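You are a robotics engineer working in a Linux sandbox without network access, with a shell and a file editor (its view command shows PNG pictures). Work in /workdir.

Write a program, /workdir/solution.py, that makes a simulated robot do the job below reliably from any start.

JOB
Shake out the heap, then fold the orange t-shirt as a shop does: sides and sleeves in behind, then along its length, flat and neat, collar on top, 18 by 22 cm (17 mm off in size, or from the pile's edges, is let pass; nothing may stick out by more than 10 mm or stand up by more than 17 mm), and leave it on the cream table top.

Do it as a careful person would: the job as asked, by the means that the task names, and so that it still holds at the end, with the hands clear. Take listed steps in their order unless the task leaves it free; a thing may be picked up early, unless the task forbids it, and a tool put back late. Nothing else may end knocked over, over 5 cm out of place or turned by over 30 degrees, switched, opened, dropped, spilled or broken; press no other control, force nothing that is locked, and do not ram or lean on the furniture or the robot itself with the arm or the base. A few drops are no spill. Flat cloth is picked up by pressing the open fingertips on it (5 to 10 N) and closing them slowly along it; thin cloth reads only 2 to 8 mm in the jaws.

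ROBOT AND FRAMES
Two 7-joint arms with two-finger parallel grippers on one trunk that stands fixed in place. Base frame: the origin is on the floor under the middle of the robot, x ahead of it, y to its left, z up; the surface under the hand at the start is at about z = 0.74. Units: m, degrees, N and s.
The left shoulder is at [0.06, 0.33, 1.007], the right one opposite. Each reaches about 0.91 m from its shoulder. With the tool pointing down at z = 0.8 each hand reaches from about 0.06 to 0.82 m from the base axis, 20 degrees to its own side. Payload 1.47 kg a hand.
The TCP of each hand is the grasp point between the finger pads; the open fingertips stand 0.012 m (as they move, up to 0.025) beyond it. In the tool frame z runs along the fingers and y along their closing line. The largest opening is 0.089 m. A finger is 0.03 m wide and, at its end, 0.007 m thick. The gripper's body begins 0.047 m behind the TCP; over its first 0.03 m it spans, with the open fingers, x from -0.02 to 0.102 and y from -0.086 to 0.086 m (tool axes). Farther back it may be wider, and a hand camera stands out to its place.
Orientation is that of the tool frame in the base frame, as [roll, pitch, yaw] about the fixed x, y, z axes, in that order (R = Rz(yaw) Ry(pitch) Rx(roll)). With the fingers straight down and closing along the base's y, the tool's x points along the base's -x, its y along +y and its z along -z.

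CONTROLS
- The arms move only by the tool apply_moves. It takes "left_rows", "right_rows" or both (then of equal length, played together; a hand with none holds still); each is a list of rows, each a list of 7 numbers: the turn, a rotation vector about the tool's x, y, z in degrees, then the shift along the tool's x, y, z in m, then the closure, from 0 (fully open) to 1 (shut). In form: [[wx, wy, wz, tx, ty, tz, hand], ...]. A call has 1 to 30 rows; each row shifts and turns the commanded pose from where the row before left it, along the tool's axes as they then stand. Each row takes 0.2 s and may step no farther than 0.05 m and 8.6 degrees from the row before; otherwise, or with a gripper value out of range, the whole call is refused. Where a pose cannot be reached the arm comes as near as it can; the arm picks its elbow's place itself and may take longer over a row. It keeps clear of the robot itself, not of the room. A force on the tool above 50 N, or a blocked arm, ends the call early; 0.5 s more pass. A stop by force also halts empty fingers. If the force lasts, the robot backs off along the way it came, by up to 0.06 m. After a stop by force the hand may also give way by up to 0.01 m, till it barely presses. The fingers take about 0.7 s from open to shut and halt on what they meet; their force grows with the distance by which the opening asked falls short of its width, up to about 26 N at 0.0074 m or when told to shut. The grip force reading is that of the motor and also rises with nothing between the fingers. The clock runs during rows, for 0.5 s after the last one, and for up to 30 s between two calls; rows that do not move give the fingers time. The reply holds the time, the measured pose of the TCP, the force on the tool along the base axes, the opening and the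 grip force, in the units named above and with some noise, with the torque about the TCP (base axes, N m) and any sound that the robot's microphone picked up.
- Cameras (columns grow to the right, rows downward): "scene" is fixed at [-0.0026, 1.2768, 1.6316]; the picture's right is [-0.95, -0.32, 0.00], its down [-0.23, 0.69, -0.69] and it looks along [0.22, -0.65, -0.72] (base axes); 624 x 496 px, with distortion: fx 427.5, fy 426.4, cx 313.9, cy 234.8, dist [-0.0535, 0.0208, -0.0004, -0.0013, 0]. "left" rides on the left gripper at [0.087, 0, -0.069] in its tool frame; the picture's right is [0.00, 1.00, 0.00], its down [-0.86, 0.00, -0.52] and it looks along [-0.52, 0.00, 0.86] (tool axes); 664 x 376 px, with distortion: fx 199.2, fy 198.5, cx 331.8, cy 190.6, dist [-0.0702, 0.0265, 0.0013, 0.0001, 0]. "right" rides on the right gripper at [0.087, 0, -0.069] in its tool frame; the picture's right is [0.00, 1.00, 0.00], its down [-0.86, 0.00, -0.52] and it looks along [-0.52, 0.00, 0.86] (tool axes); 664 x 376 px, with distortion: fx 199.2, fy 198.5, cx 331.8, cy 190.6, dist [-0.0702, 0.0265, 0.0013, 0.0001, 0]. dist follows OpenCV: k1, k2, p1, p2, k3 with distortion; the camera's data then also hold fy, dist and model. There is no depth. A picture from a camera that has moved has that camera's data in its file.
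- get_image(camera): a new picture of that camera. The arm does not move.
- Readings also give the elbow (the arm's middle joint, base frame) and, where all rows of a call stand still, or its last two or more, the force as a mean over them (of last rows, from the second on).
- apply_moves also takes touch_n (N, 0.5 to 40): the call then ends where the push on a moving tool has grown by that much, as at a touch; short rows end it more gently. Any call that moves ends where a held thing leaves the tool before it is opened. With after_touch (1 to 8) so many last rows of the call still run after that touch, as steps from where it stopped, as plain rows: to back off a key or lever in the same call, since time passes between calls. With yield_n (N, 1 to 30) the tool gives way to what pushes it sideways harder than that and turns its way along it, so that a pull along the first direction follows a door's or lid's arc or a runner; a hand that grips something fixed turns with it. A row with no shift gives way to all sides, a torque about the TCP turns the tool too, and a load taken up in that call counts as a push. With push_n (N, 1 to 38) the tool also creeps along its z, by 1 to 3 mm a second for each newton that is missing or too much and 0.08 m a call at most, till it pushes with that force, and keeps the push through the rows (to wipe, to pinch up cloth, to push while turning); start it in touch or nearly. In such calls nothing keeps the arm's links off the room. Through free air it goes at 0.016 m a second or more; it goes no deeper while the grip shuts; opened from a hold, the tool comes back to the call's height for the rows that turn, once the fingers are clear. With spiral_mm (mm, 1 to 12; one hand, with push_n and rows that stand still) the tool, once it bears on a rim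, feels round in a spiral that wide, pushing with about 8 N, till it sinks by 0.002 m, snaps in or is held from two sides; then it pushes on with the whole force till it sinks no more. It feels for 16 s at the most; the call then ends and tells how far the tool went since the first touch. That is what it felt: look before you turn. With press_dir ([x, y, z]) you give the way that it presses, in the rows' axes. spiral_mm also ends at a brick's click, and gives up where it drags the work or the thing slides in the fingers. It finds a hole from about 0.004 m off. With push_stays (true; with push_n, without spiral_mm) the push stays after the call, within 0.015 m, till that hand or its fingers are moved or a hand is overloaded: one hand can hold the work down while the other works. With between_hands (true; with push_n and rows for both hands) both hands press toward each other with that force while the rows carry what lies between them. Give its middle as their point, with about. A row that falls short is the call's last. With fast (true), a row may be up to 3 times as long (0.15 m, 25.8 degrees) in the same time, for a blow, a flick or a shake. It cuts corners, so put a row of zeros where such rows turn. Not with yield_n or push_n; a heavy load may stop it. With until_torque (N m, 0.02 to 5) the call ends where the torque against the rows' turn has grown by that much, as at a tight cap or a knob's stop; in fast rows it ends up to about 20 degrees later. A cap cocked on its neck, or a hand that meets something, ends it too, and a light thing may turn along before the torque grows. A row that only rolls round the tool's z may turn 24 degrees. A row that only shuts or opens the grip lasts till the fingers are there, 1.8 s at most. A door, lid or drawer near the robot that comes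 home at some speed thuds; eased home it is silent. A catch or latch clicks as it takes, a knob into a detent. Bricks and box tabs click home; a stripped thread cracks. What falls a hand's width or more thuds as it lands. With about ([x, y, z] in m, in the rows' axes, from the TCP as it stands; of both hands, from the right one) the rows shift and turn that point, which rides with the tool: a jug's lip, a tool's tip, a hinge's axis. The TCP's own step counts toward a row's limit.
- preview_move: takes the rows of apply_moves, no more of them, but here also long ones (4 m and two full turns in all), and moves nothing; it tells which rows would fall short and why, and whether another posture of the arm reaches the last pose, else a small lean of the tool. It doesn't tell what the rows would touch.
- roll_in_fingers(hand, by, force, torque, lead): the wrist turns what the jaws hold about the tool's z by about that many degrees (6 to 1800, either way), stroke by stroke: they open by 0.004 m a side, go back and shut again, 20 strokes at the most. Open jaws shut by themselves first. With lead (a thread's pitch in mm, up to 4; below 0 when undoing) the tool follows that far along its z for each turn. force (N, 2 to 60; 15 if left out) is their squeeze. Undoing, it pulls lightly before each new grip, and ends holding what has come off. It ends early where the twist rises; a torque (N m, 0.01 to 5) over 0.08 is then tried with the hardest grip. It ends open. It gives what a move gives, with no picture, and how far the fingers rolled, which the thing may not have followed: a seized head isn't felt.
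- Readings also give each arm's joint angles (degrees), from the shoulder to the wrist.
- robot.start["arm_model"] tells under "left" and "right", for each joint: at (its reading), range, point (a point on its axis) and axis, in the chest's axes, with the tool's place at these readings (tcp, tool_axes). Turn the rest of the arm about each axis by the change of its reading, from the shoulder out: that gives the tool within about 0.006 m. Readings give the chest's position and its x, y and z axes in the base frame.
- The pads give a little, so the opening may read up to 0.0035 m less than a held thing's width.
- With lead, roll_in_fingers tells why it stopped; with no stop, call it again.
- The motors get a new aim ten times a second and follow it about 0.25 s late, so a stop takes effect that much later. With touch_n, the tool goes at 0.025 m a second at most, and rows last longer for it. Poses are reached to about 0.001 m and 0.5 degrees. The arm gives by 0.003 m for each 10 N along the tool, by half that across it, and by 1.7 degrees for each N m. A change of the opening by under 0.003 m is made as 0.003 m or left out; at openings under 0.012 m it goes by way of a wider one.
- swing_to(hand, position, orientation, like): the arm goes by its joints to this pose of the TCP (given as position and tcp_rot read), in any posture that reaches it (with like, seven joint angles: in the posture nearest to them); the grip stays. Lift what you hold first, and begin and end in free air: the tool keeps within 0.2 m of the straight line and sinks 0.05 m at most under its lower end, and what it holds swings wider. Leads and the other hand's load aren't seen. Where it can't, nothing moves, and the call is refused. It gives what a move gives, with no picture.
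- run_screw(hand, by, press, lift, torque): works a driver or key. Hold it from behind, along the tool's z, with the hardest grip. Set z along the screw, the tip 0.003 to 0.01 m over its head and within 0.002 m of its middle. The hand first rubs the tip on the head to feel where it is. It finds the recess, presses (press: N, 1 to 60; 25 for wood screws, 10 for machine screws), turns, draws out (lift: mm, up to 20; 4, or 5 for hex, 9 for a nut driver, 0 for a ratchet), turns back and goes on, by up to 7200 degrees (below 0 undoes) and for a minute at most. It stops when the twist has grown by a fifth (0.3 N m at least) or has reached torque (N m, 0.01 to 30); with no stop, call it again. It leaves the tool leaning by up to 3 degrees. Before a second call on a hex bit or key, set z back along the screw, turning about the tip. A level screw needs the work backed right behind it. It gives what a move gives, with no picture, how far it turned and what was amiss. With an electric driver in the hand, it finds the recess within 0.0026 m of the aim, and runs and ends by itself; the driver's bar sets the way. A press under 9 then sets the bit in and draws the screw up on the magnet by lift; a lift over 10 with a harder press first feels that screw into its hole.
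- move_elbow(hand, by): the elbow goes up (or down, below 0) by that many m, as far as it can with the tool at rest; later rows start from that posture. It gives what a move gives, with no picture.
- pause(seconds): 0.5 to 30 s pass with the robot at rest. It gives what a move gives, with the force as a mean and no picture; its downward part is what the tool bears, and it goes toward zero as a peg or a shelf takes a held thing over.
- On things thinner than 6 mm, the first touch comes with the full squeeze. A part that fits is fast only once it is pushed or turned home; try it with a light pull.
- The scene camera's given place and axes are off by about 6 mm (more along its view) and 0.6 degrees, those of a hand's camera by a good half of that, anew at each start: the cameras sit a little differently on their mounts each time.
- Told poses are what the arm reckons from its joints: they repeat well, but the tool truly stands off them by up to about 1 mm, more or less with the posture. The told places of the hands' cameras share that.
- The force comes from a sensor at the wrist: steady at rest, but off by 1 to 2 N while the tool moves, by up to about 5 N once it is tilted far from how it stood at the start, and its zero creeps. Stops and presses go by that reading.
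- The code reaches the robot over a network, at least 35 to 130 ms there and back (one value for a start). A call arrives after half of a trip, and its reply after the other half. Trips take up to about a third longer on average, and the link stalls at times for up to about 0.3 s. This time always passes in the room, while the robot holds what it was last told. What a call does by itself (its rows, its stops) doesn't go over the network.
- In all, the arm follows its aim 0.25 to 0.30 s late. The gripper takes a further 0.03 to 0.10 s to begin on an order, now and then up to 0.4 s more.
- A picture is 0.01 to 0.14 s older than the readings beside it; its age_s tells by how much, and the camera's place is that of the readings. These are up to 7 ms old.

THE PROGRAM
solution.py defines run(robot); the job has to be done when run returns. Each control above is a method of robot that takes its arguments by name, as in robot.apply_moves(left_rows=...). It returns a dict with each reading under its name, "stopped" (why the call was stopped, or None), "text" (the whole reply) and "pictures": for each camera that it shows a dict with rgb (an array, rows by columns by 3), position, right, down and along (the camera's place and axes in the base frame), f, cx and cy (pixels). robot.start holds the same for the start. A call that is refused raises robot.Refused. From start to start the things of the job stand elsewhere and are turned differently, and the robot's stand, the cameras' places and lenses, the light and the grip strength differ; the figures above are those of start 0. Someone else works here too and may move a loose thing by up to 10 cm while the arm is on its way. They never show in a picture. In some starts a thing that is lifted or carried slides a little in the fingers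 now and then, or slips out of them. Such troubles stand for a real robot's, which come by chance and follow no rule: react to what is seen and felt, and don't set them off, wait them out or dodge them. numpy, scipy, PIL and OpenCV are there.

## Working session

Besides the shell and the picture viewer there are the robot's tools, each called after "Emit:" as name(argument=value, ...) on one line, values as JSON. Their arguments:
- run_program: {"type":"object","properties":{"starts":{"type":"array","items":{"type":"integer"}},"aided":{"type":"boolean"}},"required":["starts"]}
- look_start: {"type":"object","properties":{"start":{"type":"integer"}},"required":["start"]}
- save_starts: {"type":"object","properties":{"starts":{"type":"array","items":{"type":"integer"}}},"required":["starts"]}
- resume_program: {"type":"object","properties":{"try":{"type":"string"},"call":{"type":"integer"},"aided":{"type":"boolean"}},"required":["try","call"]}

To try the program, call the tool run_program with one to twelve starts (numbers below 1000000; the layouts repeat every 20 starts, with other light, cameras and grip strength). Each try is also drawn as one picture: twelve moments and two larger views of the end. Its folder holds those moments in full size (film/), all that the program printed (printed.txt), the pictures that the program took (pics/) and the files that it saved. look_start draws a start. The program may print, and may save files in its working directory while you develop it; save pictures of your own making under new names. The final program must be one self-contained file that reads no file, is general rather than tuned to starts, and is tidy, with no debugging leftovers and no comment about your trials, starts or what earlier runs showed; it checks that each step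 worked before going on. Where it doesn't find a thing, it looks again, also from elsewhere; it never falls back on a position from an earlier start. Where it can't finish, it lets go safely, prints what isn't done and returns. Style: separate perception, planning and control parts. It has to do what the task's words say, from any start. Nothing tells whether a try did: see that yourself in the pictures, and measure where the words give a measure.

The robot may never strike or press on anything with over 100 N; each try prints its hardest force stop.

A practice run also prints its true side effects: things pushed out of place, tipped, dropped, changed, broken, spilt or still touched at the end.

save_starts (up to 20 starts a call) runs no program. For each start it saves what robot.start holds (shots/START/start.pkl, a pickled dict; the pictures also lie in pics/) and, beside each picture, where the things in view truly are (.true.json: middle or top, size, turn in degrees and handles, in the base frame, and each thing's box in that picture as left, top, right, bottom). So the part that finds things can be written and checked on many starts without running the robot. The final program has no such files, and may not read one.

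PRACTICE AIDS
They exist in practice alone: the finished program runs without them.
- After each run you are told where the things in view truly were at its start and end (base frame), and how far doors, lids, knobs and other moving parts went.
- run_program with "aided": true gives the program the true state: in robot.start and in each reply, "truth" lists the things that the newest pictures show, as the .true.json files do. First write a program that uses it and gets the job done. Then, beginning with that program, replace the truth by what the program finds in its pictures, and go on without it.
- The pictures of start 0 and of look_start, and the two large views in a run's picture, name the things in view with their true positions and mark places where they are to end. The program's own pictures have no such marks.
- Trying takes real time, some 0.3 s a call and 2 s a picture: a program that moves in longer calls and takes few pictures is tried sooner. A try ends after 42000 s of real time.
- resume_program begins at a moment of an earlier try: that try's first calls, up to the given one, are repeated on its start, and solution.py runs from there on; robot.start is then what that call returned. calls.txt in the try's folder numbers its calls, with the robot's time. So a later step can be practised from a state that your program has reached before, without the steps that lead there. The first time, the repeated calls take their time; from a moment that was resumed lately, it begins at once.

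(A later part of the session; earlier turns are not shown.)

Emit:
run_program(starts=[3,9,16,6,0,1,2,4,5,7,8,10], aided=true)

```text
start 3: the program crashed; ended at 23 s after 6 calls; force stops 0; side effects: none; picture: runs/004_start3/film.png
truly, at the start (base frame, m): cream table top top [0.597, 0.428, 0.74], turned 90.0 degrees; orange t-shirt middle [0.59, 0.447, 0.772], its own corners (two of the hem, then the upper outer ends) [[0.511, 0.443, 0.741], [0.583, 0.451, 0.741], [0.639, 0.349, 0.741], [0.535, 0.524, 0.741]], the middle of its top edge [0.674, 0.425, 0.745], 20% lying open; laundry tub middle [0.774, 0.056, 0.775], turned -95.0 degrees; shallow tiffin tin middle [0.487, -0.272, 0.763], turned 90.0 degrees; shallow tiffin tin middle [0.632, -0.272, 0.763], turned 90.0 degrees
truly, at the end (base frame, m): cream table top top [0.597, 0.428, 0.74], turned 90.0 degrees; orange t-shirt middle [0.473, 0.314, 0.768], its own corners (two of the hem, then the upper outer ends) [[0.401, 0.294, 0.741], [0.485, 0.326, 0.743], [0.59, 0.286, 0.741], [0.392, 0.385, 0.741]], the middle of its top edge [0.576, 0.364, 0.747], 24% lying open; laundry tub middle [0.774, 0.056, 0.775], turned -95.0 degrees
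began 06:20:06 vm 2
  apply_moves 5 real 7 sim 2.4 clock 2.4 None ('l', [0.5897, 0.4469, 0.9209], [0.1, -0.1, 0.2], 0.0889)
  apply_moves 22 real 402 sim 17.3 clock 19.7 None ('l', [0.4405, 0.2696, 0.9791], [0.2, 0.4, 0.0], 0.07)
  apply_moves 1 real 3 sim 0.9 clock 20.6 None ('l', [0.5004, 0.3017, 1.0003], [0.2, 0.9, -0.4], 0.0889)
  pic left 1.3 {'own_corners': [[0.401, 0.294, 0.741], [0.485, 0.326, 0.743], [0.59, 0.286, 0.741], [0.392, 0.385, 0.741]], 'neck': [0.576, 0.364, 0.747], 'top_z': 0.843, 'lies_open': 0.24}
{'right': {'p': [np.float64(0.5705492399478379), np.float64(0.29065488274752593), 0.9], 'yaw': np.float64(-193.45868460861504), 'w': 0.06}, 'left': {'p': [np.float64(0.40704002589426597), np.float64(0.37181676742601383), 0.9], 'yaw': np.float64(-41.23596513509427), 'w': 0.06}}
  apply_moves 13 real 7 sim 2.6 clock 23.2 None ('l', [0.407, 0.3712, 0.8997], [0.1, -0.2, 0.2], 0.0598) ('r', [0.5399, 0.1815, 0.9381], [0.2, 0.2, 0.2], 0.0711)
     miss right 0.1196 [46.9, 63.3, -0.1, 24.1, 0.0, 92.2, -19.1]
Traceback (most recent call last):
  File "solution.py", line 147, in run
    try: body(robot, a, no)
         ~~~~^^^^^^^^^^^^^^
  File "solution.py", line 122, in body
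    pinch(a, g)
    ~~~~~^^^^^^
  File "solution.py", line 93, in pinch
    a.go({h: dict(xy=p, z=TABLE+ext(w)+0.004, w=w) for h, p in spots.items()})
    ~~~~^^^^^^^^^^^^^^^^^^^^^^^^^^^^^^^^^^^^^^^^^^^^^^^^^^^^^^^^^^^^^^^^^^^^^^
  File "solution.py", line 79, in go
    s.play(paths, **kw)
    ~~~~~~^^^^^^^^^^^^^
  File "solution.py", line 54, in play
    s.call('apply_moves', **{h+'_rows': s.rows(h, p[i:i+30]) for h, p in paths.items()}, **kw)
    ~~~~~~^^^^^^^^^^^^^^^^^^^^^^^^^^^^^^^^^^^^^^^^^^^^^^^^^^^^^^^^^^^^^^^^^^^^^^^^^^^^^^^^^^^^
  File "solution.py", line 45, in call
    s.last = getattr(s.robot, name)(**kw)
             ~~~~~~~~~~~~~~~~~~~~~~^^^^^^
Refused: row 1 steps farther than a row can; nothing moved

start 9: the program ran to its end; ended at 38 s after 24 calls; force stops 0; side effects: none; picture: runs/004_start9/film.png
truly, at the start (base frame, m): cream table top top [0.597, 0.428, 0.74], turned 90.0 degrees; orange t-shirt middle [0.584, 0.429, 0.772], its own corners (two of the hem, then the upper outer ends) [[0.663, 0.433, 0.741], [0.591, 0.425, 0.741], [0.535, 0.527, 0.741], [0.639, 0.352, 0.741]], the middle of its top edge [0.5, 0.451, 0.745], 20% lying open; shallow tiffin tin middle [0.487, -0.272, 0.763], turned 90.0 degrees; shallow tiffin tin middle [0.632, -0.272, 0.763], turned 90.0 degrees; laundry tub middle [0.777, 0.083, 0.775], turned -72.0 degrees
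truly, at the end (base frame, m): cream table top top [0.597, 0.428, 0.74], turned 90.0 degrees; orange t-shirt middle [0.423, 0.23, 0.758], its own corners (two of the hem, then the upper outer ends) [[0.451, 0.134, 0.745], [0.622, 0.286, 0.743], [0.607, 0.209, 0.748], [0.249, 0.184, 0.752]], the middle of its top edge [0.409, 0.193, 0.741], 33% lying open; shallow tiffin tin middle [0.487, -0.272, 0.763], turned 90.0 degrees
], [0.439, 0.617, 1.195], [0.432, 0.184, 1.193]], 'neck': [0.438, 0.375, 1.099], 'top_z': 1.216, 'lies_open': 0.19}
  pic left 3.2 {'own_corners': [[0.48, 0.457, 1.1], [0.452, 0.499, 1.129], [0.439, 0.617, 1.195], [0.432, 0.184, 1.193]], 'neck': [0.437, 0.375, 1.099], 'top_z': 1.216, 'lies_open': 0.19}
  pic right 3.3 {'own_corners': [[0.479, 0.457, 1.1], [0.451, 0.499, 1.129], [0.439, 0.617, 1.195], [0.432, 0.184, 1.194]], 'neck': [0.436, 0.375, 1.099], 'top_z': 1.216, 'lies_open': 0.18}
  apply_moves 1 real 31 sim 1.2 clock 27.4 stopped in row 1 (left hand): the held thing left the tool; the commanded pose is now the measured one ('l', [0.4175, 0.6307, 1.2194], [-0.3, -0.4, 0.5], 0.0009)
     ['stopped in row 1 (left hand): the held thing left the tool; the commanded pose is now the measured one']
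     miss left 0.0063 [-82.2, -17.4, 24.3, 100.0, 32.8, 79.4, 31.3]
  apply_moves 1 real 30 sim 0.9 clock 28.3 None ('l', [0.4179, 0.656, 1.2193], [-0.3, -0.6, 0.0], 0.0009)
  apply_moves 1 real 21 sim 0.9 clock 29.2 None ('l', [0.4171, 0.6802, 1.2191], [-0.2, -0.4, 0.1], 0.0009)
  apply_moves 1 real 30 sim 0.9 clock 30.1 None ('l', [0.4174, 0.7059, 1.2195], [-0.1, 0.2, -0.7], 0.0009)
  pic left 2.4 {'own_corners': [[0.437, 0.143, 0.967], [0.438, 0.27, 0.791], [0.414, 0.221, 0.807], [0.434, 0.179, 1.193]], 'neck': [0.428, 0.18, 1.016], 'top_z': 1.215, 'lies_open': 0.11}
  pic scene 2.9 {'own_corners': [[0.439, 0.142, 0.967], [0.441, 0.263, 0.79], [0.416, 0.216, 0.806], [0.434, 0.179, 1.193]], 'neck': [0.429, 0.179, 1.016], 'top_z': 1.215, 'lies_open': 0.11}
  apply_moves 26 real 196 sim 6.7 clock 36.8 None ('l', [0.2375, 0.7356, 0.8743], [-0.4, -0.3, 0.0], 0.0504) ('r', [0.2406, 0.1693, 0.8746], [-0.2, -0.2, 0.0], 0.0504)
  apply_moves 4 real 4 sim 1.4 clock 38.2 None ('l', [0.4992, 0.4504, 1.0988], [0.8, 1.2, 0.0], 0.0885) ('r', [0.3486, -0.0487, 1.0494], [-0.9, 1.1, 0.1], 0.0885)
  pic scene 1.2 {'own_corners': [[0.451, 0.134, 0.745], [0.622, 0.286, 0.743], [0.607, 0.209, 0.748], [0.249, 0.184, 0.752]], 'neck': [0.409, 0.193, 0.741], 'top_z': 0.803, 'lies_open': 0.33}
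  pic left 0.8 {'own_corners': [[0.451, 0.134, 0.745], [0.622, 0.286, 0.743], [0.607, 0.209, 0.748], [0.249, 0.184, 0.752]], 'neck': [0.409, 0.193, 0.741], 'top_z': 0.803, 'lies_open': 0.33}
  pic right 1.4 {'own_corners': [[0.451, 0.134, 0.745], [0.622, 0.286, 0.743], [0.607, 0.209, 0.748], [0.249, 0.184, 0.752]], 'neck': [0.409, 0.193, 0.741], 'top_z': 0.803, 'lies_open': 0.33}
ended 06:35:49

start 16: the program crashed; ended at 29 s after 6 calls; force stops 0; side effects: none; picture: runs/004_start16/film.png
truly, at the start (base frame, m): cream table top top [0.597, 0.428, 0.74], turned 90.0 degrees; orange t-shirt middle [0.584, 0.429, 0.772], its own corners (two of the hem, then the upper outer ends) [[0.663, 0.434, 0.741], [0.591, 0.425, 0.741], [0.534, 0.527, 0.741], [0.639, 0.352, 0.741]], the middle of its top edge [0.5, 0.451, 0.745], 20% lying open; shallow tiffin tin middle [0.487, -0.272, 0.763], turned 90.0 degrees
truly, at the end (base frame, m): cream table top top [0.597, 0.428, 0.74], turned 90.0 degrees; orange t-shirt middle [0.455, 0.288, 0.768], its own corners (two of the hem, then the upper outer ends) [[0.55, 0.296, 0.742], [0.483, 0.302, 0.742], [0.419, 0.398, 0.741], [0.519, 0.223, 0.741]], the middle of its top edge [0.373, 0.319, 0.748], 22% lying open; laundry tub middle [0.783, 0.017, 0.775], turned -81.0 degrees
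began 06:20:56 vm 2
  apply_moves 5 real 6 sim 2.4 clock 2.4 None ('l', [0.5835, 0.4297, 0.9211], [-0.3, 0.0, 0.2], 0.0887)
  apply_moves 22 real 466 sim 21.4 clock 23.8 None ('l', [0.4408, 0.2688, 0.9788], [0.2, -0.1, 0.0], 0.0697)
  apply_moves 1 real 4 sim 1.3 clock 25.1 None ('l', [0.5003, 0.3008, 1.0004], [0.0, -0.2, 0.1], 0.0887)
  pic left 1.1 {'own_corners': [[0.55, 0.296, 0.742], [0.483, 0.302, 0.742], [0.419, 0.398, 0.741], [0.519, 0.223, 0.741]], 'neck': [0.373, 0.319, 0.748], 'top_z': 0.839, 'lies_open': 0.22}
{'right': {'p': [np.float64(0.5049679149400929), np.float64(0.23725133638896823), 0.9], 'yaw': np.float64(-225.44414443311192), 'w': 0.06}, 'left': {'p': [np.float64(0.4252207812082925), np.float64(0.37899205741910624), 0.9], 'yaw': np.float64(-71.87813975209865), 'w': 0.06}}
  apply_moves 13 real 9 sim 3.4 clock 28.5 None ('l', [0.4247, 0.3789, 0.9005], [-0.2, 0.1, -0.2], 0.0599) ('r', [0.5015, 0.2228, 0.9111], [-0.1, -0.1, 0.5], 0.0599)
     miss right 0.0185 [53.9, 64.6, -10.4, 26.5, 9.4, 89.1, 80.9]
Traceback (most recent call last):
  File "solution.py", line 147, in run
    try: body(robot, a, no)
         ~~~~^^^^^^^^^^^^^^
  File "solution.py", line 122, in body
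    pinch(a, g)
    ~~~~~^^^^^^
  File "solution.py", line 93, in pinch
    a.go({h: dict(xy=p, z=TABLE+ext(w)+0.004, w=w) for h, p in spots.items()})
    ~~~~^^^^^^^^^^^^^^^^^^^^^^^^^^^^^^^^^^^^^^^^^^^^^^^^^^^^^^^^^^^^^^^^^^^^^^
  File "solution.py", line 79, in go
    s.play(paths, **kw)
    ~~~~~~^^^^^^^^^^^^^
  File "solution.py", line 54, in play
    s.call('apply_moves', **{h+'_rows': s.rows(h, p[i:i+30]) for h, p in paths.items()}, **kw)
    ~~~~~~^^^^^^^^^^^^^^^^^^^^^^^^^^^^^^^^^^^^^^^^^^^^^^^^^^^^^^^^^^^^^^^^^^^^^^^^^^^^^^^^^^^^
  File "solution.py", line 45, in call
    s.last = getattr(s.robot, name)(**kw)
             ~~~~~~~~~~~~~~~~~~~~~~^^^^^^
Refused: row 1 steps farther than a row can; nothing moved

start 6: the program crashed; ended at 42 s after 17 calls; force stops 0; side effects: child tee is still touched; picture: runs/004_start6/film.png
truly, at the start (base frame, m): cream table top top [0.597, 0.428, 0.74], turned 90.0 degrees; orange t-shirt middle [0.59, 0.447, 0.772], its own corners (two of the hem, then the upper outer ends) [[0.511, 0.443, 0.741], [0.583, 0.451, 0.741], [0.639, 0.349, 0.741], [0.535, 0.524, 0.741]], the middle of its top edge [0.674, 0.425, 0.745], 20% lying open; shallow tiffin tin middle [0.487, -0.272, 0.763], turned 90.0 degrees; shallow tiffin tin middle [0.632, -0.272, 0.763], turned 90.0 degrees; laundry tub middle [0.806, 0.121, 0.775], turned -78.0 degrees; shallow tiffin tin middle [0.487, -0.412, 0.763], turned 90.0 degrees
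truly, at the end (base frame, m): cream table top top [0.597, 0.428, 0.74], turned 90.0 degrees; orange t-shirt middle [0.681, 0.359, 1.194], its own corners (two of the hem, then the upper outer ends) [[0.649, 0.313, 1.06], [0.685, 0.301, 1.145], [0.674, 0.178, 1.205], [0.662, 0.644, 1.22]], the middle of its top edge [0.74, 0.404, 1.149], 23% lying open
rners': [[0.411, 0.293, 1.046], [0.422, 0.292, 1.125], [0.433, 0.179, 1.191], [0.422, 0.615, 1.217]], 'neck': [0.464, 0.39, 1.099], 'top_z': 1.224, 'lies_open': 0.2}
  pic left 4.1 {'own_corners': [[0.412, 0.294, 1.046], [0.42, 0.292, 1.126], [0.433, 0.179, 1.191], [0.422, 0.615, 1.217]], 'neck': [0.463, 0.39, 1.098], 'top_z': 1.224, 'lies_open': 0.19}
  pic right 4.5 {'own_corners': [[0.395, 0.293, 1.046], [0.421, 0.291, 1.125], [0.433, 0.179, 1.191], [0.422, 0.615, 1.217]], 'neck': [0.466, 0.39, 1.1], 'top_z': 1.224, 'lies_open': 0.2}
  apply_moves 1 real 23 sim 1.2 clock 39.3 None ('l', [0.4217, 0.6231, 1.2195], [0.1, -2.3, 0.1], 0.004)
  pic scene 4.2 {'own_corners': [[0.416, 0.312, 1.05], [0.43, 0.303, 1.133], [0.433, 0.179, 1.19], [0.424, 0.642, 1.218]], 'neck': [0.473, 0.405, 1.116], 'top_z': 1.225, 'lies_open': 0.2}
  apply_moves 26 real 97 sim 2.3 clock 41.6 None ('l', [0.6598, 0.626, 1.2211], [-0.6, -2.4, 0.4], 0.004) ('r', [0.6491, 0.1994, 1.2196], [0.5, 2.6, -0.3], 0.0073)
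     miss left 0.5448 [-66.6, 6.1, 37.6, 96.9, 55.6, 30.0, 21.7]
     miss right 0.5357 [60.3, 55.8, -37.1, 23.1, -16.4, 61.2, 142.4]
Traceback (most recent call last):
  File "solution.py", line 147, in run
    try: body(robot, a, no)
         ~~~~^^^^^^^^^^^^^^
  File "solution.py", line 136, in body
    a.go(dict(left=dict(p=[0.5, 0.45, 1.1], yaw=-90, lean=[0, 0], w=0.089), right=dict(p=[0.35, -0.05, 1.05], lean=[0, 0], w=0.089)), fast=True)
    ~~~~^^^^^^^^^^^^^^^^^^^^^^^^^^^^^^^^^^^^^^^^^^^^^^^^^^^^^^^^^^^^^^^^^^^^^^^^^^^^^^^^^^^^^^^^^^^^^^^^^^^^^^^^^^^^^^^^^^^^^^^^^^^^^^^^^^^^^^^^
  File "solution.py", line 79, in go
    s.play(paths, **kw)
    ~~~~~~^^^^^^^^^^^^^
  File "solution.py", line 54, in play
    s.call('apply_moves', **{h+'_rows': s.rows(h, p[i:i+30]) for h, p in paths.items()}, **kw)
    ~~~~~~^^^^^^^^^^^^^^^^^^^^^^^^^^^^^^^^^^^^^^^^^^^^^^^^^^^^^^^^^^^^^^^^^^^^^^^^^^^^^^^^^^^^
  File "solution.py", line 45, in call
    s.last = getattr(s.robot, name)(**kw)
             ~~~~~~~~~~~~~~~~~~~~~~^^^^^^
Refused: row 1 steps farther than a row can; nothing moved

start 0: the program ran to its end; ended at 2 s after 11 calls; force stops 0; side effects: none; picture: runs/004_start0/film.png
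truly, at the start (base frame, m): cream table top top [0.597, 0.428, 0.74], turned 90.0 degrees; orange t-shirt middle [0.59, 0.447, 0.772], its own corners (two of the hem, then the upper outer ends) [[0.511, 0.443, 0.741], [0.583, 0.451, 0.741], [0.639, 0.349, 0.741], [0.535, 0.524, 0.741]], the middle of its top edge [0.674, 0.425, 0.745], 20% lying open; shallow tiffin tin middle [0.487, -0.272, 0.763], turned 90.0 degrees; shallow tiffin tin middle [0.632, -0.272, 0.763], turned 90.0 degrees
truly, at the end (base frame, m): cream table top top [0.597, 0.428, 0.74], turned 90.0 degrees; orange t-shirt middle [0.59, 0.447, 0.772], its own corners (two of the hem, then the upper outer ends) [[0.511, 0.443, 0.741], [0.583, 0.451, 0.741], [0.639, 0.349, 0.741], [0.535, 0.524, 0.741]], the middle of its top edge [0.674, 0.425, 0.745], 20% lying open; shallow tiffin tin middle [0.487, -0.272, 0.763], turned 90.0 degrees; shallow tiffin tin middle [0.632, -0.272, 0.763], turned 90.0 degrees
began 06:20:05 vm 2
  apply_moves 1 real 3 sim 0.9 clock 0.9 None ('l', [0.4355, 0.4761, 1.0472], [-0.5, -0.1, -0.2], 0.0889)
  pic left 1.5 {'own_corners': [[0.511, 0.443, 0.741], [0.583, 0.451, 0.741], [0.639, 0.349, 0.741], [0.535, 0.524, 0.741]], 'neck': [0.674, 0.425, 0.745], 'top_z': 0.851, 'lies_open': 0.2}
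  pic left 1.2 {'own_corners': [[0.511, 0.443, 0.741], [0.583, 0.451, 0.741], [0.639, 0.349, 0.741], [0.535, 0.524, 0.741]], 'neck': [0.674, 0.425, 0.745], 'top_z': 0.851, 'lies_open': 0.2}
  pic left 1.2 {'own_corners': [[0.511, 0.443, 0.741], [0.583, 0.451, 0.741], [0.639, 0.349, 0.741], [0.535, 0.524, 0.741]], 'neck': [0.674, 0.425, 0.745], 'top_z': 0.851, 'lies_open': 0.2}
  pic left 1.0 {'own_corners': [[0.511, 0.443, 0.741], [0.583, 0.451, 0.741], [0.639, 0.349, 0.741], [0.535, 0.524, 0.741]], 'neck': [0.674, 0.425, 0.745], 'top_z': 0.851, 'lies_open': 0.2}
  pic left 1.2 {'own_corners': [[0.511, 0.443, 0.741], [0.583, 0.451, 0.741], [0.639, 0.349, 0.741], [0.535, 0.524, 0.741]], 'neck': [0.674, 0.425, 0.745], 'top_z': 0.851, 'lies_open': 0.2}
  pic left 1.2 {'own_corners': [[0.511, 0.443, 0.741], [0.583, 0.451, 0.741], [0.639, 0.349, 0.741], [0.535, 0.524, 0.741]], 'neck': [0.674, 0.425, 0.745], 'top_z': 0.851, 'lies_open': 0.2}
  pic left 1.6 {'own_corners': [[0.511, 0.443, 0.741], [0.583, 0.451, 0.741], [0.639, 0.349, 0.741], [0.535, 0.524, 0.741]], 'neck': [0.674, 0.425, 0.745], 'top_z': 0.851, 'lies_open': 0.2}
  pic left 1.7 {'own_corners': [[0.511, 0.443, 0.741], [0.583, 0.451, 0.741], [0.639, 0.349, 0.741], [0.535, 0.524, 0.741]], 'neck': [0.674, 0.425, 0.745], 'top_z': 0.851, 'lies_open': 0.2}
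  pic left 2.1 {'own_corners': [[0.511, 0.443, 0.741], [0.583, 0.451, 0.741], [0.639, 0.349, 0.741], [0.535, 0.524, 0.741]], 'neck': [0.674, 0.425, 0.745], 'top_z': 0.851, 'lies_open': 0.2}
  pic left 2.3 {'own_corners': [[0.511, 0.443, 0.741], [0.583, 0.451, 0.741], [0.639, 0.349, 0.741], [0.535, 0.524, 0.741]], 'neck': [0.674, 0.425, 0.745], 'top_z': 0.851, 'lies_open': 0.2}
ended 06:20:23

start 1: the program ran to its end; ended at 1 s after 11 calls; force stops 0; side effects: none; picture: runs/004_start1/film.png
truly, at the start (base frame, m): cream table top top [0.597, 0.328, 0.74], turned 90.0 degrees; orange t-shirt middle [0.59, 0.347, 0.772], its own corners (two of the hem, then the upper outer ends) [[0.511, 0.343, 0.741], [0.583, 0.351, 0.741], [0.639, 0.249, 0.741], [0.535, 0.424, 0.741]], the middle of its top edge [0.674, 0.325, 0.745], 20% lying open; shallow tiffin tin middle [0.487, -0.372, 0.763], turned 90.0 degrees
truly, at the end (base frame, m): cream table top top [0.597, 0.328, 0.74], turned 90.0 degrees; orange t-shirt middle [0.59, 0.347, 0.772], its own corners (two of the hem, then the upper outer ends) [[0.511, 0.343, 0.741], [0.583, 0.351, 0.741], [0.639, 0.249, 0.741], [0.535, 0.424, 0.741]], the middle of its top edge [0.674, 0.325, 0.745], 20% lying open; shallow tiffin tin middle [0.487, -0.372, 0.763], turned 90.0 degrees
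began 06:20:05 vm 2
  apply_moves 1 real 2 sim 0.8 clock 0.8 None ('l', [0.4775, 0.4124, 0.9987], [-0.2, 0.3, 0.0], 0.0889)
  pic left 1.3 {'own_corners': [[0.511, 0.343, 0.741], [0.583, 0.351, 0.741], [0.639, 0.249, 0.741], [0.535, 0.424, 0.741]], 'neck': [0.674, 0.325, 0.745], 'top_z': 0.851, 'lies_open': 0.2}
  pic left 1.0 {'own_corners': [[0.511, 0.343, 0.741], [0.583, 0.351, 0.741], [0.639, 0.249, 0.741], [0.535, 0.424, 0.741]], 'neck': [0.674, 0.325, 0.745], 'top_z': 0.851, 'lies_open': 0.2}
  pic left 1.1 {'own_corners': [[0.511, 0.343, 0.741], [0.583, 0.351, 0.741], [0.639, 0.249, 0.741], [0.535, 0.424, 0.741]], 'neck': [0.674, 0.325, 0.745], 'top_z': 0.851, 'lies_open': 0.2}
  pic left 1.0 {'own_corners': [[0.511, 0.343, 0.741], [0.583, 0.351, 0.741], [0.639, 0.249, 0.741], [0.535, 0.424, 0.741]], 'neck': [0.674, 0.325, 0.745], 'top_z': 0.851, 'lies_open': 0.2}
  pic left 1.0 {'own_corners': [[0.511, 0.343, 0.741], [0.583, 0.351, 0.741], [0.639, 0.249, 0.741], [0.535, 0.424, 0.741]], 'neck': [0.674, 0.325, 0.745], 'top_z': 0.851, 'lies_open': 0.2}
  pic left 1.0 {'own_corners': [[0.511, 0.343, 0.741], [0.583, 0.351, 0.741], [0.639, 0.249, 0.741], [0.535, 0.424, 0.741]], 'neck': [0.674, 0.325, 0.745], 'top_z': 0.851, 'lies_open': 0.2}
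  pic left 1.1 {'own_corners': [[0.511, 0.343, 0.741], [0.583, 0.351, 0.741], [0.639, 0.249, 0.741], [0.535, 0.424, 0.741]], 'neck': [0.674, 0.325, 0.745], 'top_z': 0.851, 'lies_open': 0.2}
  pic left 1.1 {'own_corners': [[0.511, 0.343, 0.741], [0.583, 0.351, 0.741], [0.639, 0.249, 0.741], [0.535, 0.424, 0.741]], 'neck': [0.674, 0.325, 0.745], 'top_z': 0.851, 'lies_open': 0.2}
  pic left 1.4 {'own_corners': [[0.511, 0.343, 0.741], [0.583, 0.351, 0.741], [0.639, 0.249, 0.741], [0.535, 0.424, 0.741]], 'neck': [0.674, 0.325, 0.745], 'top_z': 0.851, 'lies_open': 0.2}
  pic left 1.6 {'own_corners': [[0.511, 0.343, 0.741], [0.583, 0.351, 0.741], [0.639, 0.249, 0.741], [0.535, 0.424, 0.741]], 'neck': [0.674, 0.325, 0.745], 'top_z': 0.851, 'lies_open': 0.2}
ended 06:20:19

start 2: the program ran to its end; ended at 2 s after 11 calls; force stops 0; side effects: none; picture: runs/004_start2/film.png
truly, at the start (base frame, m): cream table top top [0.597, 0.378, 0.74], turned 90.0 degrees; orange t-shirt middle [0.584, 0.379, 0.772], its own corners (two of the hem, then the upper outer ends) [[0.663, 0.384, 0.741], [0.591, 0.375, 0.741], [0.534, 0.477, 0.741], [0.639, 0.302, 0.741]], the middle of its top edge [0.5, 0.401, 0.745], 20% lying open; shallow tiffin tin middle [0.487, -0.322, 0.763], turned 90.0 degrees; shallow tiffin tin middle [0.632, -0.322, 0.763], turned 90.0 degrees; laundry tub middle [0.77, 0.052, 0.775], turned -69.0 degrees
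truly, at the end (base frame, m): cream table top top [0.597, 0.378, 0.74], turned 90.0 degrees; orange t-shirt middle [0.584, 0.379, 0.772], its own corners (two of the hem, then the upper outer ends) [[0.663, 0.384, 0.741], [0.591, 0.375, 0.741], [0.534, 0.477, 0.741], [0.639, 0.302, 0.741]], the middle of its top edge [0.5, 0.401, 0.745], 20% lying open; shallow tiffin tin middle [0.487, -0.322, 0.763], turned 90.0 degrees; shallow tiffin tin middle [0.632, -0.322, 0.763], turned 90.0 degrees; laundry tub middle [0.77, 0.052, 0.775], turned -69.0 degrees
began 06:20:07 vm 2
  apply_moves 1 real 3 sim 0.8 clock 0.8 None ('l', [0.418, 0.3997, 1.1], [-0.1, -0.4, -0.5], 0.0888)
  pic left 1.3 {'own_corners': [[0.663, 0.384, 0.741], [0.591, 0.375, 0.741], [0.534, 0.477, 0.741], [0.639, 0.302, 0.741]], 'neck': [0.5, 0.401, 0.745], 'top_z': 0.851, 'lies_open': 0.2}
  pic left 1.0 {'own_corners': [[0.663, 0.384, 0.741], [0.591, 0.375, 0.741], [0.534, 0.477, 0.741], [0.639, 0.302, 0.741]], 'neck': [0.5, 0.401, 0.745], 'top_z': 0.851, 'lies_open': 0.2}
  pic left 1.0 {'own_corners': [[0.663, 0.384, 0.741], [0.591, 0.375, 0.741], [0.534, 0.477, 0.741], [0.639, 0.302, 0.741]], 'neck': [0.5, 0.401, 0.745], 'top_z': 0.851, 'lies_open': 0.2}
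  pic left 1.1 {'own_corners': [[0.663, 0.384, 0.741], [0.591, 0.375, 0.741], [0.534, 0.477, 0.741], [0.639, 0.302, 0.741]], 'neck': [0.5, 0.401, 0.745], 'top_z': 0.851, 'lies_open': 0.2}
  pic left 1.1 {'own_corners': [[0.663, 0.384, 0.741], [0.591, 0.375, 0.741], [0.534, 0.477, 0.741], [0.639, 0.302, 0.741]], 'neck': [0.5, 0.401, 0.745], 'top_z': 0.851, 'lies_open': 0.2}
  pic left 1.2 {'own_corners': [[0.663, 0.384, 0.741], [0.591, 0.375, 0.741], [0.534, 0.477, 0.741], [0.639, 0.302, 0.741]], 'neck': [0.5, 0.401, 0.745], 'top_z': 0.851, 'lies_open': 0.2}
  pic left 1.2 {'own_corners': [[0.663, 0.384, 0.741], [0.591, 0.375, 0.741], [0.534, 0.477, 0.741], [0.639, 0.302, 0.741]], 'neck': [0.5, 0.401, 0.745], 'top_z': 0.851, 'lies_open': 0.2}
  pic left 1.5 {'own_corners': [[0.663, 0.384, 0.741], [0.591, 0.375, 0.741], [0.534, 0.477, 0.741], [0.639, 0.302, 0.741]], 'neck': [0.5, 0.401, 0.745], 'top_z': 0.851, 'lies_open': 0.2}
  pic left 1.7 {'own_corners': [[0.663, 0.384, 0.741], [0.591, 0.375, 0.741], [0.534, 0.477, 0.741], [0.639, 0.302, 0.741]], 'neck': [0.5, 0.401, 0.745], 'top_z': 0.851, 'lies_open': 0.2}
  pic left 2.1 {'own_corners': [[0.663, 0.384, 0.741], [0.591, 0.375, 0.741], [0.534, 0.477, 0.741], [0.639, 0.302, 0.741]], 'neck': [0.5, 0.401, 0.745], 'top_z': 0.851, 'lies_open': 0.2}
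ended 06:20:22

start 4: the program ran to its end; ended at 2 s after 11 calls; force stops 0; side effects: none; picture: runs/004_start4/film.png
truly, at the start (base frame, m): cream table top top [0.597, 0.478, 0.74], turned 90.0 degrees; orange t-shirt middle [0.59, 0.497, 0.772], its own corners (two of the hem, then the upper outer ends) [[0.511, 0.493, 0.741], [0.583, 0.501, 0.741], [0.639, 0.399, 0.741], [0.535, 0.574, 0.741]], the middle of its top edge [0.674, 0.475, 0.745], 20% lying open; laundry tub middle [0.758, 0.093, 0.775], turned -62.0 degrees; shallow tiffin tin middle [0.487, -0.222, 0.763], turned 90.0 degrees
truly, at the end (base frame, m): cream table top top [0.597, 0.478, 0.74], turned 90.0 degrees; orange t-shirt middle [0.59, 0.497, 0.772], its own corners (two of the hem, then the upper outer ends) [[0.511, 0.493, 0.741], [0.583, 0.501, 0.741], [0.639, 0.399, 0.741], [0.535, 0.574, 0.741]], the middle of its top edge [0.674, 0.475, 0.745], 20% lying open; laundry tub middle [0.758, 0.093, 0.775], turned -62.0 degrees; shallow tiffin tin middle [0.487, -0.222, 0.763], turned 90.0 degrees
began 06:20:54 vm 2
  apply_moves 1 real 2 sim 0.8 clock 0.8 None ('l', [0.4069, 0.424, 1.0522], [-0.1, 0.1, -0.4], 0.089)
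  pic left 1.1 {'own_corners': [[0.511, 0.493, 0.741], [0.583, 0.501, 0.741], [0.639, 0.399, 0.741], [0.535, 0.574, 0.741]], 'neck': [0.674, 0.475, 0.745], 'top_z': 0.851, 'lies_open': 0.2}
  pic left 1.0 {'own_corners': [[0.511, 0.493, 0.741], [0.583, 0.501, 0.741], [0.639, 0.399, 0.741], [0.535, 0.574, 0.741]], 'neck': [0.674, 0.475, 0.745], 'top_z': 0.851, 'lies_open': 0.2}
  pic left 0.9 {'own_corners': [[0.511, 0.493, 0.741], [0.583, 0.501, 0.741], [0.639, 0.399, 0.741], [0.535, 0.574, 0.741]], 'neck': [0.674, 0.475, 0.745], 'top_z': 0.851, 'lies_open': 0.2}
  pic left 1.0 {'own_corners': [[0.511, 0.493, 0.741], [0.583, 0.501, 0.741], [0.639, 0.399, 0.741], [0.535, 0.574, 0.741]], 'neck': [0.674, 0.475, 0.745], 'top_z': 0.851, 'lies_open': 0.2}
  pic left 1.0 {'own_corners': [[0.511, 0.493, 0.741], [0.583, 0.501, 0.741], [0.639, 0.399, 0.741], [0.535, 0.574, 0.741]], 'neck': [0.674, 0.475, 0.745], 'top_z': 0.851, 'lies_open': 0.2}
  pic left 1.0 {'own_corners': [[0.511, 0.493, 0.741], [0.583, 0.501, 0.741], [0.639, 0.399, 0.741], [0.535, 0.574, 0.741]], 'neck': [0.674, 0.475, 0.745], 'top_z': 0.851, 'lies_open': 0.2}
  pic left 0.9 {'own_corners': [[0.511, 0.493, 0.741], [0.583, 0.501, 0.741], [0.639, 0.399, 0.741], [0.535, 0.574, 0.741]], 'neck': [0.674, 0.475, 0.745], 'top_z': 0.851, 'lies_open': 0.2}
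  pic left 0.9 {'own_corners': [[0.511, 0.493, 0.741], [0.583, 0.501, 0.741], [0.639, 0.399, 0.741], [0.535, 0.574, 0.741]], 'neck': [0.674, 0.475, 0.745], 'top_z': 0.851, 'lies_open': 0.2}
  pic left 0.8 {'own_corners': [[0.511, 0.493, 0.741], [0.583, 0.501, 0.741], [0.639, 0.399, 0.741], [0.535, 0.574, 0.741]], 'neck': [0.674, 0.475, 0.745], 'top_z': 0.851, 'lies_open': 0.2}
  pic left 1.0 {'own_corners': [[0.511, 0.493, 0.741], [0.583, 0.501, 0.741], [0.639, 0.399, 0.741], [0.535, 0.574, 0.741]], 'neck': [0.674, 0.475, 0.745], 'top_z': 0.851, 'lies_open': 0.2}
ended 06:21:05

start 5: the program ran to its end; ended at 2 s after 11 calls; force stops 0; side effects: none; picture: runs/004_start5/film.png
truly, at the start (base frame, m): cream table top top [0.597, 0.528, 0.74], turned 90.0 degrees; orange t-shirt middle [0.584, 0.529, 0.772], its own corners (two of the hem, then the upper outer ends) [[0.663, 0.534, 0.741], [0.591, 0.525, 0.741], [0.534, 0.627, 0.741], [0.639, 0.452, 0.741]], the middle of its top edge [0.5, 0.551, 0.745], 20% lying open; shallow tiffin tin middle [0.487, -0.172, 0.763], turned 90.0 degrees
truly, at the end (base frame, m): cream table top top [0.597, 0.528, 0.74], turned 90.0 degrees; orange t-shirt middle [0.584, 0.529, 0.772], its own corners (two of the hem, then the upper outer ends) [[0.663, 0.534, 0.741], [0.591, 0.525, 0.741], [0.534, 0.627, 0.741], [0.639, 0.452, 0.741]], the middle of its top edge [0.5, 0.551, 0.745], 20% lying open; shallow tiffin tin middle [0.487, -0.172, 0.763], turned 90.0 degrees
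began 06:20:55 vm 2
  apply_moves 1 real 2 sim 0.8 clock 0.8 None ('l', [0.2934, 0.4473, 1.0631], [0.0, -0.3, 0.0], 0.089)
  pic left 1.6 {'own_corners': [[0.663, 0.534, 0.741], [0.591, 0.525, 0.741], [0.534, 0.627, 0.741], [0.639, 0.452, 0.741]], 'neck': [0.5, 0.551, 0.745], 'top_z': 0.851, 'lies_open': 0.2}
  pic left 1.2 {'own_corners': [[0.663, 0.534, 0.741], [0.591, 0.525, 0.741], [0.534, 0.627, 0.741], [0.639, 0.452, 0.741]], 'neck': [0.5, 0.551, 0.745], 'top_z': 0.851, 'lies_open': 0.2}
  pic left 1.2 {'own_corners': [[0.663, 0.534, 0.741], [0.591, 0.525, 0.741], [0.534, 0.627, 0.741], [0.639, 0.452, 0.741]], 'neck': [0.5, 0.551, 0.745], 'top_z': 0.851, 'lies_open': 0.2}
  pic left 1.1 {'own_corners': [[0.663, 0.534, 0.741], [0.591, 0.525, 0.741], [0.534, 0.627, 0.741], [0.639, 0.452, 0.741]], 'neck': [0.5, 0.551, 0.745], 'top_z': 0.851, 'lies_open': 0.2}
  pic left 1.1 {'own_corners': [[0.663, 0.534, 0.741], [0.591, 0.525, 0.741], [0.534, 0.627, 0.741], [0.639, 0.452, 0.741]], 'neck': [0.5, 0.551, 0.745], 'top_z': 0.851, 'lies_open': 0.2}
  pic left 0.8 {'own_corners': [[0.663, 0.534, 0.741], [0.591, 0.525, 0.741], [0.534, 0.627, 0.741], [0.639, 0.452, 0.741]], 'neck': [0.5, 0.551, 0.745], 'top_z': 0.851, 'lies_open': 0.2}
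  pic left 0.9 {'own_corners': [[0.663, 0.534, 0.741], [0.591, 0.525, 0.741], [0.534, 0.627, 0.741], [0.639, 0.452, 0.741]], 'neck': [0.5, 0.551, 0.745], 'top_z': 0.851, 'lies_open': 0.2}
  pic left 0.9 {'own_corners': [[0.663, 0.534, 0.741], [0.591, 0.525, 0.741], [0.534, 0.627, 0.741], [0.639, 0.452, 0.741]], 'neck': [0.5, 0.551, 0.745], 'top_z': 0.851, 'lies_open': 0.2}
  pic left 0.9 {'own_corners': [[0.663, 0.534, 0.741], [0.591, 0.525, 0.741], [0.534, 0.627, 0.741], [0.639, 0.452, 0.741]], 'neck': [0.5, 0.551, 0.745], 'top_z': 0.851, 'lies_open': 0.2}
  pic left 1.0 {'own_corners': [[0.663, 0.534, 0.741], [0.591, 0.525, 0.741], [0.534, 0.627, 0.741], [0.639, 0.452, 0.741]], 'neck': [0.5, 0.551, 0.745], 'top_z': 0.851, 'lies_open': 0.2}
ended 06:21:08

start 7: the program ran to its end; ended at 2 s after 11 calls; force stops 0; side effects: none; picture: runs/004_start7/film.png
truly, at the start (base frame, m): cream table top top [0.597, 0.528, 0.74], turned 90.0 degrees; orange t-shirt middle [0.59, 0.547, 0.772], its own corners (two of the hem, then the upper outer ends) [[0.511, 0.543, 0.741], [0.583, 0.551, 0.741], [0.639, 0.449, 0.741], [0.535, 0.624, 0.741]], the middle of its top edge [0.674, 0.525, 0.745], 20% lying open; shallow tiffin tin middle [0.487, -0.172, 0.763], turned 90.0 degrees; shallow tiffin tin middle [0.632, -0.172, 0.763], turned 90.0 degrees; shallow tiffin tin middle [0.487, -0.312, 0.763], turned 90.0 degrees; deep tiffin tin middle [0.632, -0.312, 0.773], turned 90.0 degrees; laundry tub middle [0.806, 0.137, 0.775], turned -83.0 degrees
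truly, at the end (base frame, m): cream table top top [0.597, 0.528, 0.74], turned 90.0 degrees; orange t-shirt middle [0.59, 0.547, 0.772], its own corners (two of the hem, then the upper outer ends) [[0.511, 0.543, 0.741], [0.583, 0.551, 0.741], [0.639, 0.449, 0.741], [0.535, 0.624, 0.741]], the middle of its top edge [0.674, 0.525, 0.745], 20% lying open; shallow tiffin tin middle [0.487, -0.172, 0.763], turned 90.0 degrees; shallow tiffin tin middle [0.632, -0.172, 0.763], turned 90.0 degrees; shallow tiffin tin middle [0.487, -0.312, 0.763], turned 90.0 degrees; deep tiffin tin middle [0.632, -0.312, 0.773], turned 90.0 degrees; laundry tub middle [0.806, 0.137, 0.775], turned -83.0 degrees
began 06:20:54 vm 2
  apply_moves 1 real 2 sim 0.8 clock 0.8 None ('l', [0.3878, 0.5416, 1.0387], [-0.3, 0.1, 0.5], 0.0889)
  pic left 1.0 {'own_corners': [[0.511, 0.543, 0.741], [0.583, 0.551, 0.741], [0.639, 0.449, 0.741], [0.535, 0.624, 0.741]], 'neck': [0.674, 0.525, 0.745], 'top_z': 0.851, 'lies_open': 0.2}
  pic left 0.9 {'own_corners': [[0.511, 0.543, 0.741], [0.583, 0.551, 0.741], [0.639, 0.449, 0.741], [0.535, 0.624, 0.741]], 'neck': [0.674, 0.525, 0.745], 'top_z': 0.851, 'lies_open': 0.2}
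  pic left 0.8 {'own_corners': [[0.511, 0.543, 0.741], [0.583, 0.551, 0.741], [0.639, 0.449, 0.741], [0.535, 0.624, 0.741]], 'neck': [0.674, 0.525, 0.745], 'top_z': 0.851, 'lies_open': 0.2}
  pic left 0.8 {'own_corners': [[0.511, 0.543, 0.741], [0.583, 0.551, 0.741], [0.639, 0.449, 0.741], [0.535, 0.624, 0.741]], 'neck': [0.674, 0.525, 0.745], 'top_z': 0.851, 'lies_open': 0.2}
  pic left 0.8 {'own_corners': [[0.511, 0.543, 0.741], [0.583, 0.551, 0.741], [0.639, 0.449, 0.741], [0.535, 0.624, 0.741]], 'neck': [0.674, 0.525, 0.745], 'top_z': 0.851, 'lies_open': 0.2}
  pic left 0.8 {'own_corners': [[0.511, 0.543, 0.741], [0.583, 0.551, 0.741], [0.639, 0.449, 0.741], [0.535, 0.624, 0.741]], 'neck': [0.674, 0.525, 0.745], 'top_z': 0.851, 'lies_open': 0.2}
  pic left 0.8 {'own_corners': [[0.511, 0.543, 0.741], [0.583, 0.551, 0.741], [0.639, 0.449, 0.741], [0.535, 0.624, 0.741]], 'neck': [0.674, 0.525, 0.745], 'top_z': 0.851, 'lies_open': 0.2}
  pic left 0.8 {'own_corners': [[0.511, 0.543, 0.741], [0.583, 0.551, 0.741], [0.639, 0.449, 0.741], [0.535, 0.624, 0.741]], 'neck': [0.674, 0.525, 0.745], 'top_z': 0.851, 'lies_open': 0.2}
  pic left 0.8 {'own_corners': [[0.511, 0.543, 0.741], [0.583, 0.551, 0.741], [0.639, 0.449, 0.741], [0.535, 0.624, 0.741]], 'neck': [0.674, 0.525, 0.745], 'top_z': 0.851, 'lies_open': 0.2}
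  pic left 0.8 {'own_corners': [[0.511, 0.543, 0.741], [0.583, 0.551, 0.741], [0.639, 0.449, 0.741], [0.535, 0.624, 0.741]], 'neck': [0.674, 0.525, 0.745], 'top_z': 0.851, 'lies_open': 0.2}
ended 06:21:05

start 8: the program ran to its end; ended at 2 s after 11 calls; force stops 0; side effects: none; picture: runs/004_start8/film.png
truly, at the start (base frame, m): cream table top top [0.597, 0.428, 0.74], turned 90.0 degrees; orange t-shirt middle [0.584, 0.429, 0.772], its own corners (two of the hem, then the upper outer ends) [[0.663, 0.433, 0.741], [0.591, 0.425, 0.741], [0.535, 0.527, 0.741], [0.639, 0.352, 0.741]], the middle of its top edge [0.5, 0.451, 0.745], 20% lying open; shallow tiffin tin middle [0.487, -0.272, 0.763], turned 90.0 degrees; shallow tiffin tin middle [0.632, -0.272, 0.763], turned 90.0 degrees
truly, at the end (base frame, m): cream table top top [0.597, 0.428, 0.74], turned 90.0 degrees; orange t-shirt middle [0.584, 0.429, 0.772], its own corners (two of the hem, then the upper outer ends) [[0.663, 0.433, 0.741], [0.591, 0.425, 0.741], [0.535, 0.527, 0.741], [0.639, 0.352, 0.741]], the middle of its top edge [0.5, 0.451, 0.745], 20% lying open; shallow tiffin tin middle [0.487, -0.272, 0.763], turned 90.0 degrees; shallow tiffin tin middle [0.632, -0.272, 0.763], turned 90.0 degrees
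began 06:20:06 vm 2
  apply_moves 1 real 3 sim 0.8 clock 0.8 None ('l', [0.3933, 0.5051, 1.0884], [0.0, 0.3, -0.4], 0.0889)
  pic left 1.2 {'own_corners': [[0.663, 0.433, 0.741], [0.591, 0.425, 0.741], [0.535, 0.527, 0.741], [0.639, 0.352, 0.741]], 'neck': [0.5, 0.451, 0.745], 'top_z': 0.851, 'lies_open': 0.2}
  pic left 1.1 {'own_corners': [[0.663, 0.433, 0.741], [0.591, 0.425, 0.741], [0.535, 0.527, 0.741], [0.639, 0.352, 0.741]], 'neck': [0.5, 0.451, 0.745], 'top_z': 0.851, 'lies_open': 0.2}
  pic left 1.0 {'own_corners': [[0.663, 0.433, 0.741], [0.591, 0.425, 0.741], [0.535, 0.527, 0.741], [0.639, 0.352, 0.741]], 'neck': [0.5, 0.451, 0.745], 'top_z': 0.851, 'lies_open': 0.2}
  pic left 0.9 {'own_corners': [[0.663, 0.433, 0.741], [0.591, 0.425, 0.741], [0.535, 0.527, 0.741], [0.639, 0.352, 0.741]], 'neck': [0.5, 0.451, 0.745], 'top_z': 0.851, 'lies_open': 0.2}
  pic left 0.9 {'own_corners': [[0.663, 0.433, 0.741], [0.591, 0.425, 0.741], [0.535, 0.527, 0.741], [0.639, 0.352, 0.741]], 'neck': [0.5, 0.451, 0.745], 'top_z': 0.851, 'lies_open': 0.2}
  pic left 1.1 {'own_corners': [[0.663, 0.433, 0.741], [0.591, 0.425, 0.741], [0.535, 0.527, 0.741], [0.639, 0.352, 0.741]], 'neck': [0.5, 0.451, 0.745], 'top_z': 0.851, 'lies_open': 0.2}
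  pic left 1.4 {'own_corners': [[0.663, 0.433, 0.741], [0.591, 0.425, 0.741], [0.535, 0.527, 0.741], [0.639, 0.352, 0.741]], 'neck': [0.5, 0.451, 0.745], 'top_z': 0.851, 'lies_open': 0.2}
  pic left 1.4 {'own_corners': [[0.663, 0.433, 0.741], [0.591, 0.425, 0.741], [0.535, 0.527, 0.741], [0.639, 0.352, 0.741]], 'neck': [0.5, 0.451, 0.745], 'top_z': 0.851, 'lies_open': 0.2}
  pic left 1.5 {'own_corners': [[0.663, 0.433, 0.741], [0.591, 0.425, 0.741], [0.535, 0.527, 0.741], [0.639, 0.352, 0.741]], 'neck': [0.5, 0.451, 0.745], 'top_z': 0.851, 'lies_open': 0.2}
  pic left 1.7 {'own_corners': [[0.663, 0.433, 0.741], [0.591, 0.425, 0.741], [0.535, 0.527, 0.741], [0.639, 0.352, 0.741]], 'neck': [0.5, 0.451, 0.745], 'top_z': 0.851, 'lies_open': 0.2}
ended 06:20:21

start 10: the program ran to its end; ended at 2 s after 11 calls; force stops 0; side effects: none; picture: runs/004_start10/film.png
truly, at the start (base frame, m): cream table top top [0.597, 0.428, 0.74], turned 90.0 degrees; orange t-shirt middle [0.584, 0.429, 0.772], its own corners (two of the hem, then the upper outer ends) [[0.663, 0.434, 0.741], [0.591, 0.425, 0.741], [0.534, 0.527, 0.741], [0.639, 0.352, 0.741]], the middle of its top edge [0.5, 0.451, 0.745], 20% lying open
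truly, at the end (base frame, m): cream table top top [0.597, 0.428, 0.74], turned 90.0 degrees; orange t-shirt middle [0.584, 0.429, 0.772], its own corners (two of the hem, then the upper outer ends) [[0.663, 0.434, 0.741], [0.591, 0.425, 0.741], [0.534, 0.527, 0.741], [0.639, 0.352, 0.741]], the middle of its top edge [0.5, 0.451, 0.745], 20% lying open
began 06:20:53 vm 2
  apply_moves 1 real 2 sim 0.8 clock 0.8 None ('l', [0.4062, 0.5277, 1.0412], [-0.3, -0.1, -0.1], 0.0888)
  pic left 1.1 {'own_corners': [[0.663, 0.434, 0.741], [0.591, 0.425, 0.741], [0.534, 0.527, 0.741], [0.639, 0.352, 0.741]], 'neck': [0.5, 0.451, 0.745], 'top_z': 0.851, 'lies_open': 0.2}
  pic left 0.8 {'own_corners': [[0.663, 0.434, 0.741], [0.591, 0.425, 0.741], [0.534, 0.527, 0.741], [0.639, 0.352, 0.741]], 'neck': [0.5, 0.451, 0.745], 'top_z': 0.851, 'lies_open': 0.2}
  pic left 0.9 {'own_corners': [[0.663, 0.434, 0.741], [0.591, 0.425, 0.741], [0.534, 0.527, 0.741], [0.639, 0.352, 0.741]], 'neck': [0.5, 0.451, 0.745], 'top_z': 0.851, 'lies_open': 0.2}
  pic left 0.8 {'own_corners': [[0.663, 0.434, 0.741], [0.591, 0.425, 0.741], [0.534, 0.527, 0.741], [0.639, 0.352, 0.741]], 'neck': [0.5, 0.451, 0.745], 'top_z': 0.851, 'lies_open': 0.2}
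  pic left 0.8 {'own_corners': [[0.663, 0.434, 0.741], [0.591, 0.425, 0.741], [0.534, 0.527, 0.741], [0.639, 0.352, 0.741]], 'neck': [0.5, 0.451, 0.745], 'top_z': 0.851, 'lies_open': 0.2}
  pic left 0.8 {'own_corners': [[0.663, 0.434, 0.741], [0.591, 0.425, 0.741], [0.534, 0.527, 0.741], [0.639, 0.352, 0.741]], 'neck': [0.5, 0.451, 0.745], 'top_z': 0.851, 'lies_open': 0.2}
  pic left 0.8 {'own_corners': [[0.663, 0.434, 0.741], [0.591, 0.425, 0.741], [0.534, 0.527, 0.741], [0.639, 0.352, 0.741]], 'neck': [0.5, 0.451, 0.745], 'top_z': 0.851, 'lies_open': 0.2}
  pic left 1.0 {'own_corners': [[0.663, 0.434, 0.741], [0.591, 0.425, 0.741], [0.534, 0.527, 0.741], [0.639, 0.352, 0.741]], 'neck': [0.5, 0.451, 0.745], 'top_z': 0.851, 'lies_open': 0.2}
  pic left 0.8 {'own_corners': [[0.663, 0.434, 0.741], [0.591, 0.425, 0.741], [0.534, 0.527, 0.741], [0.639, 0.352, 0.741]], 'neck': [0.5, 0.451, 0.745], 'top_z': 0.851, 'lies_open': 0.2}
  pic left 0.8 {'own_corners': [[0.663, 0.434, 0.741], [0.591, 0.425, 0.741], [0.534, 0.527, 0.741], [0.639, 0.352, 0.741]], 'neck': [0.5, 0.451, 0.745], 'top_z': 0.851, 'lies_open': 0.2}
ended 06:21:04
```

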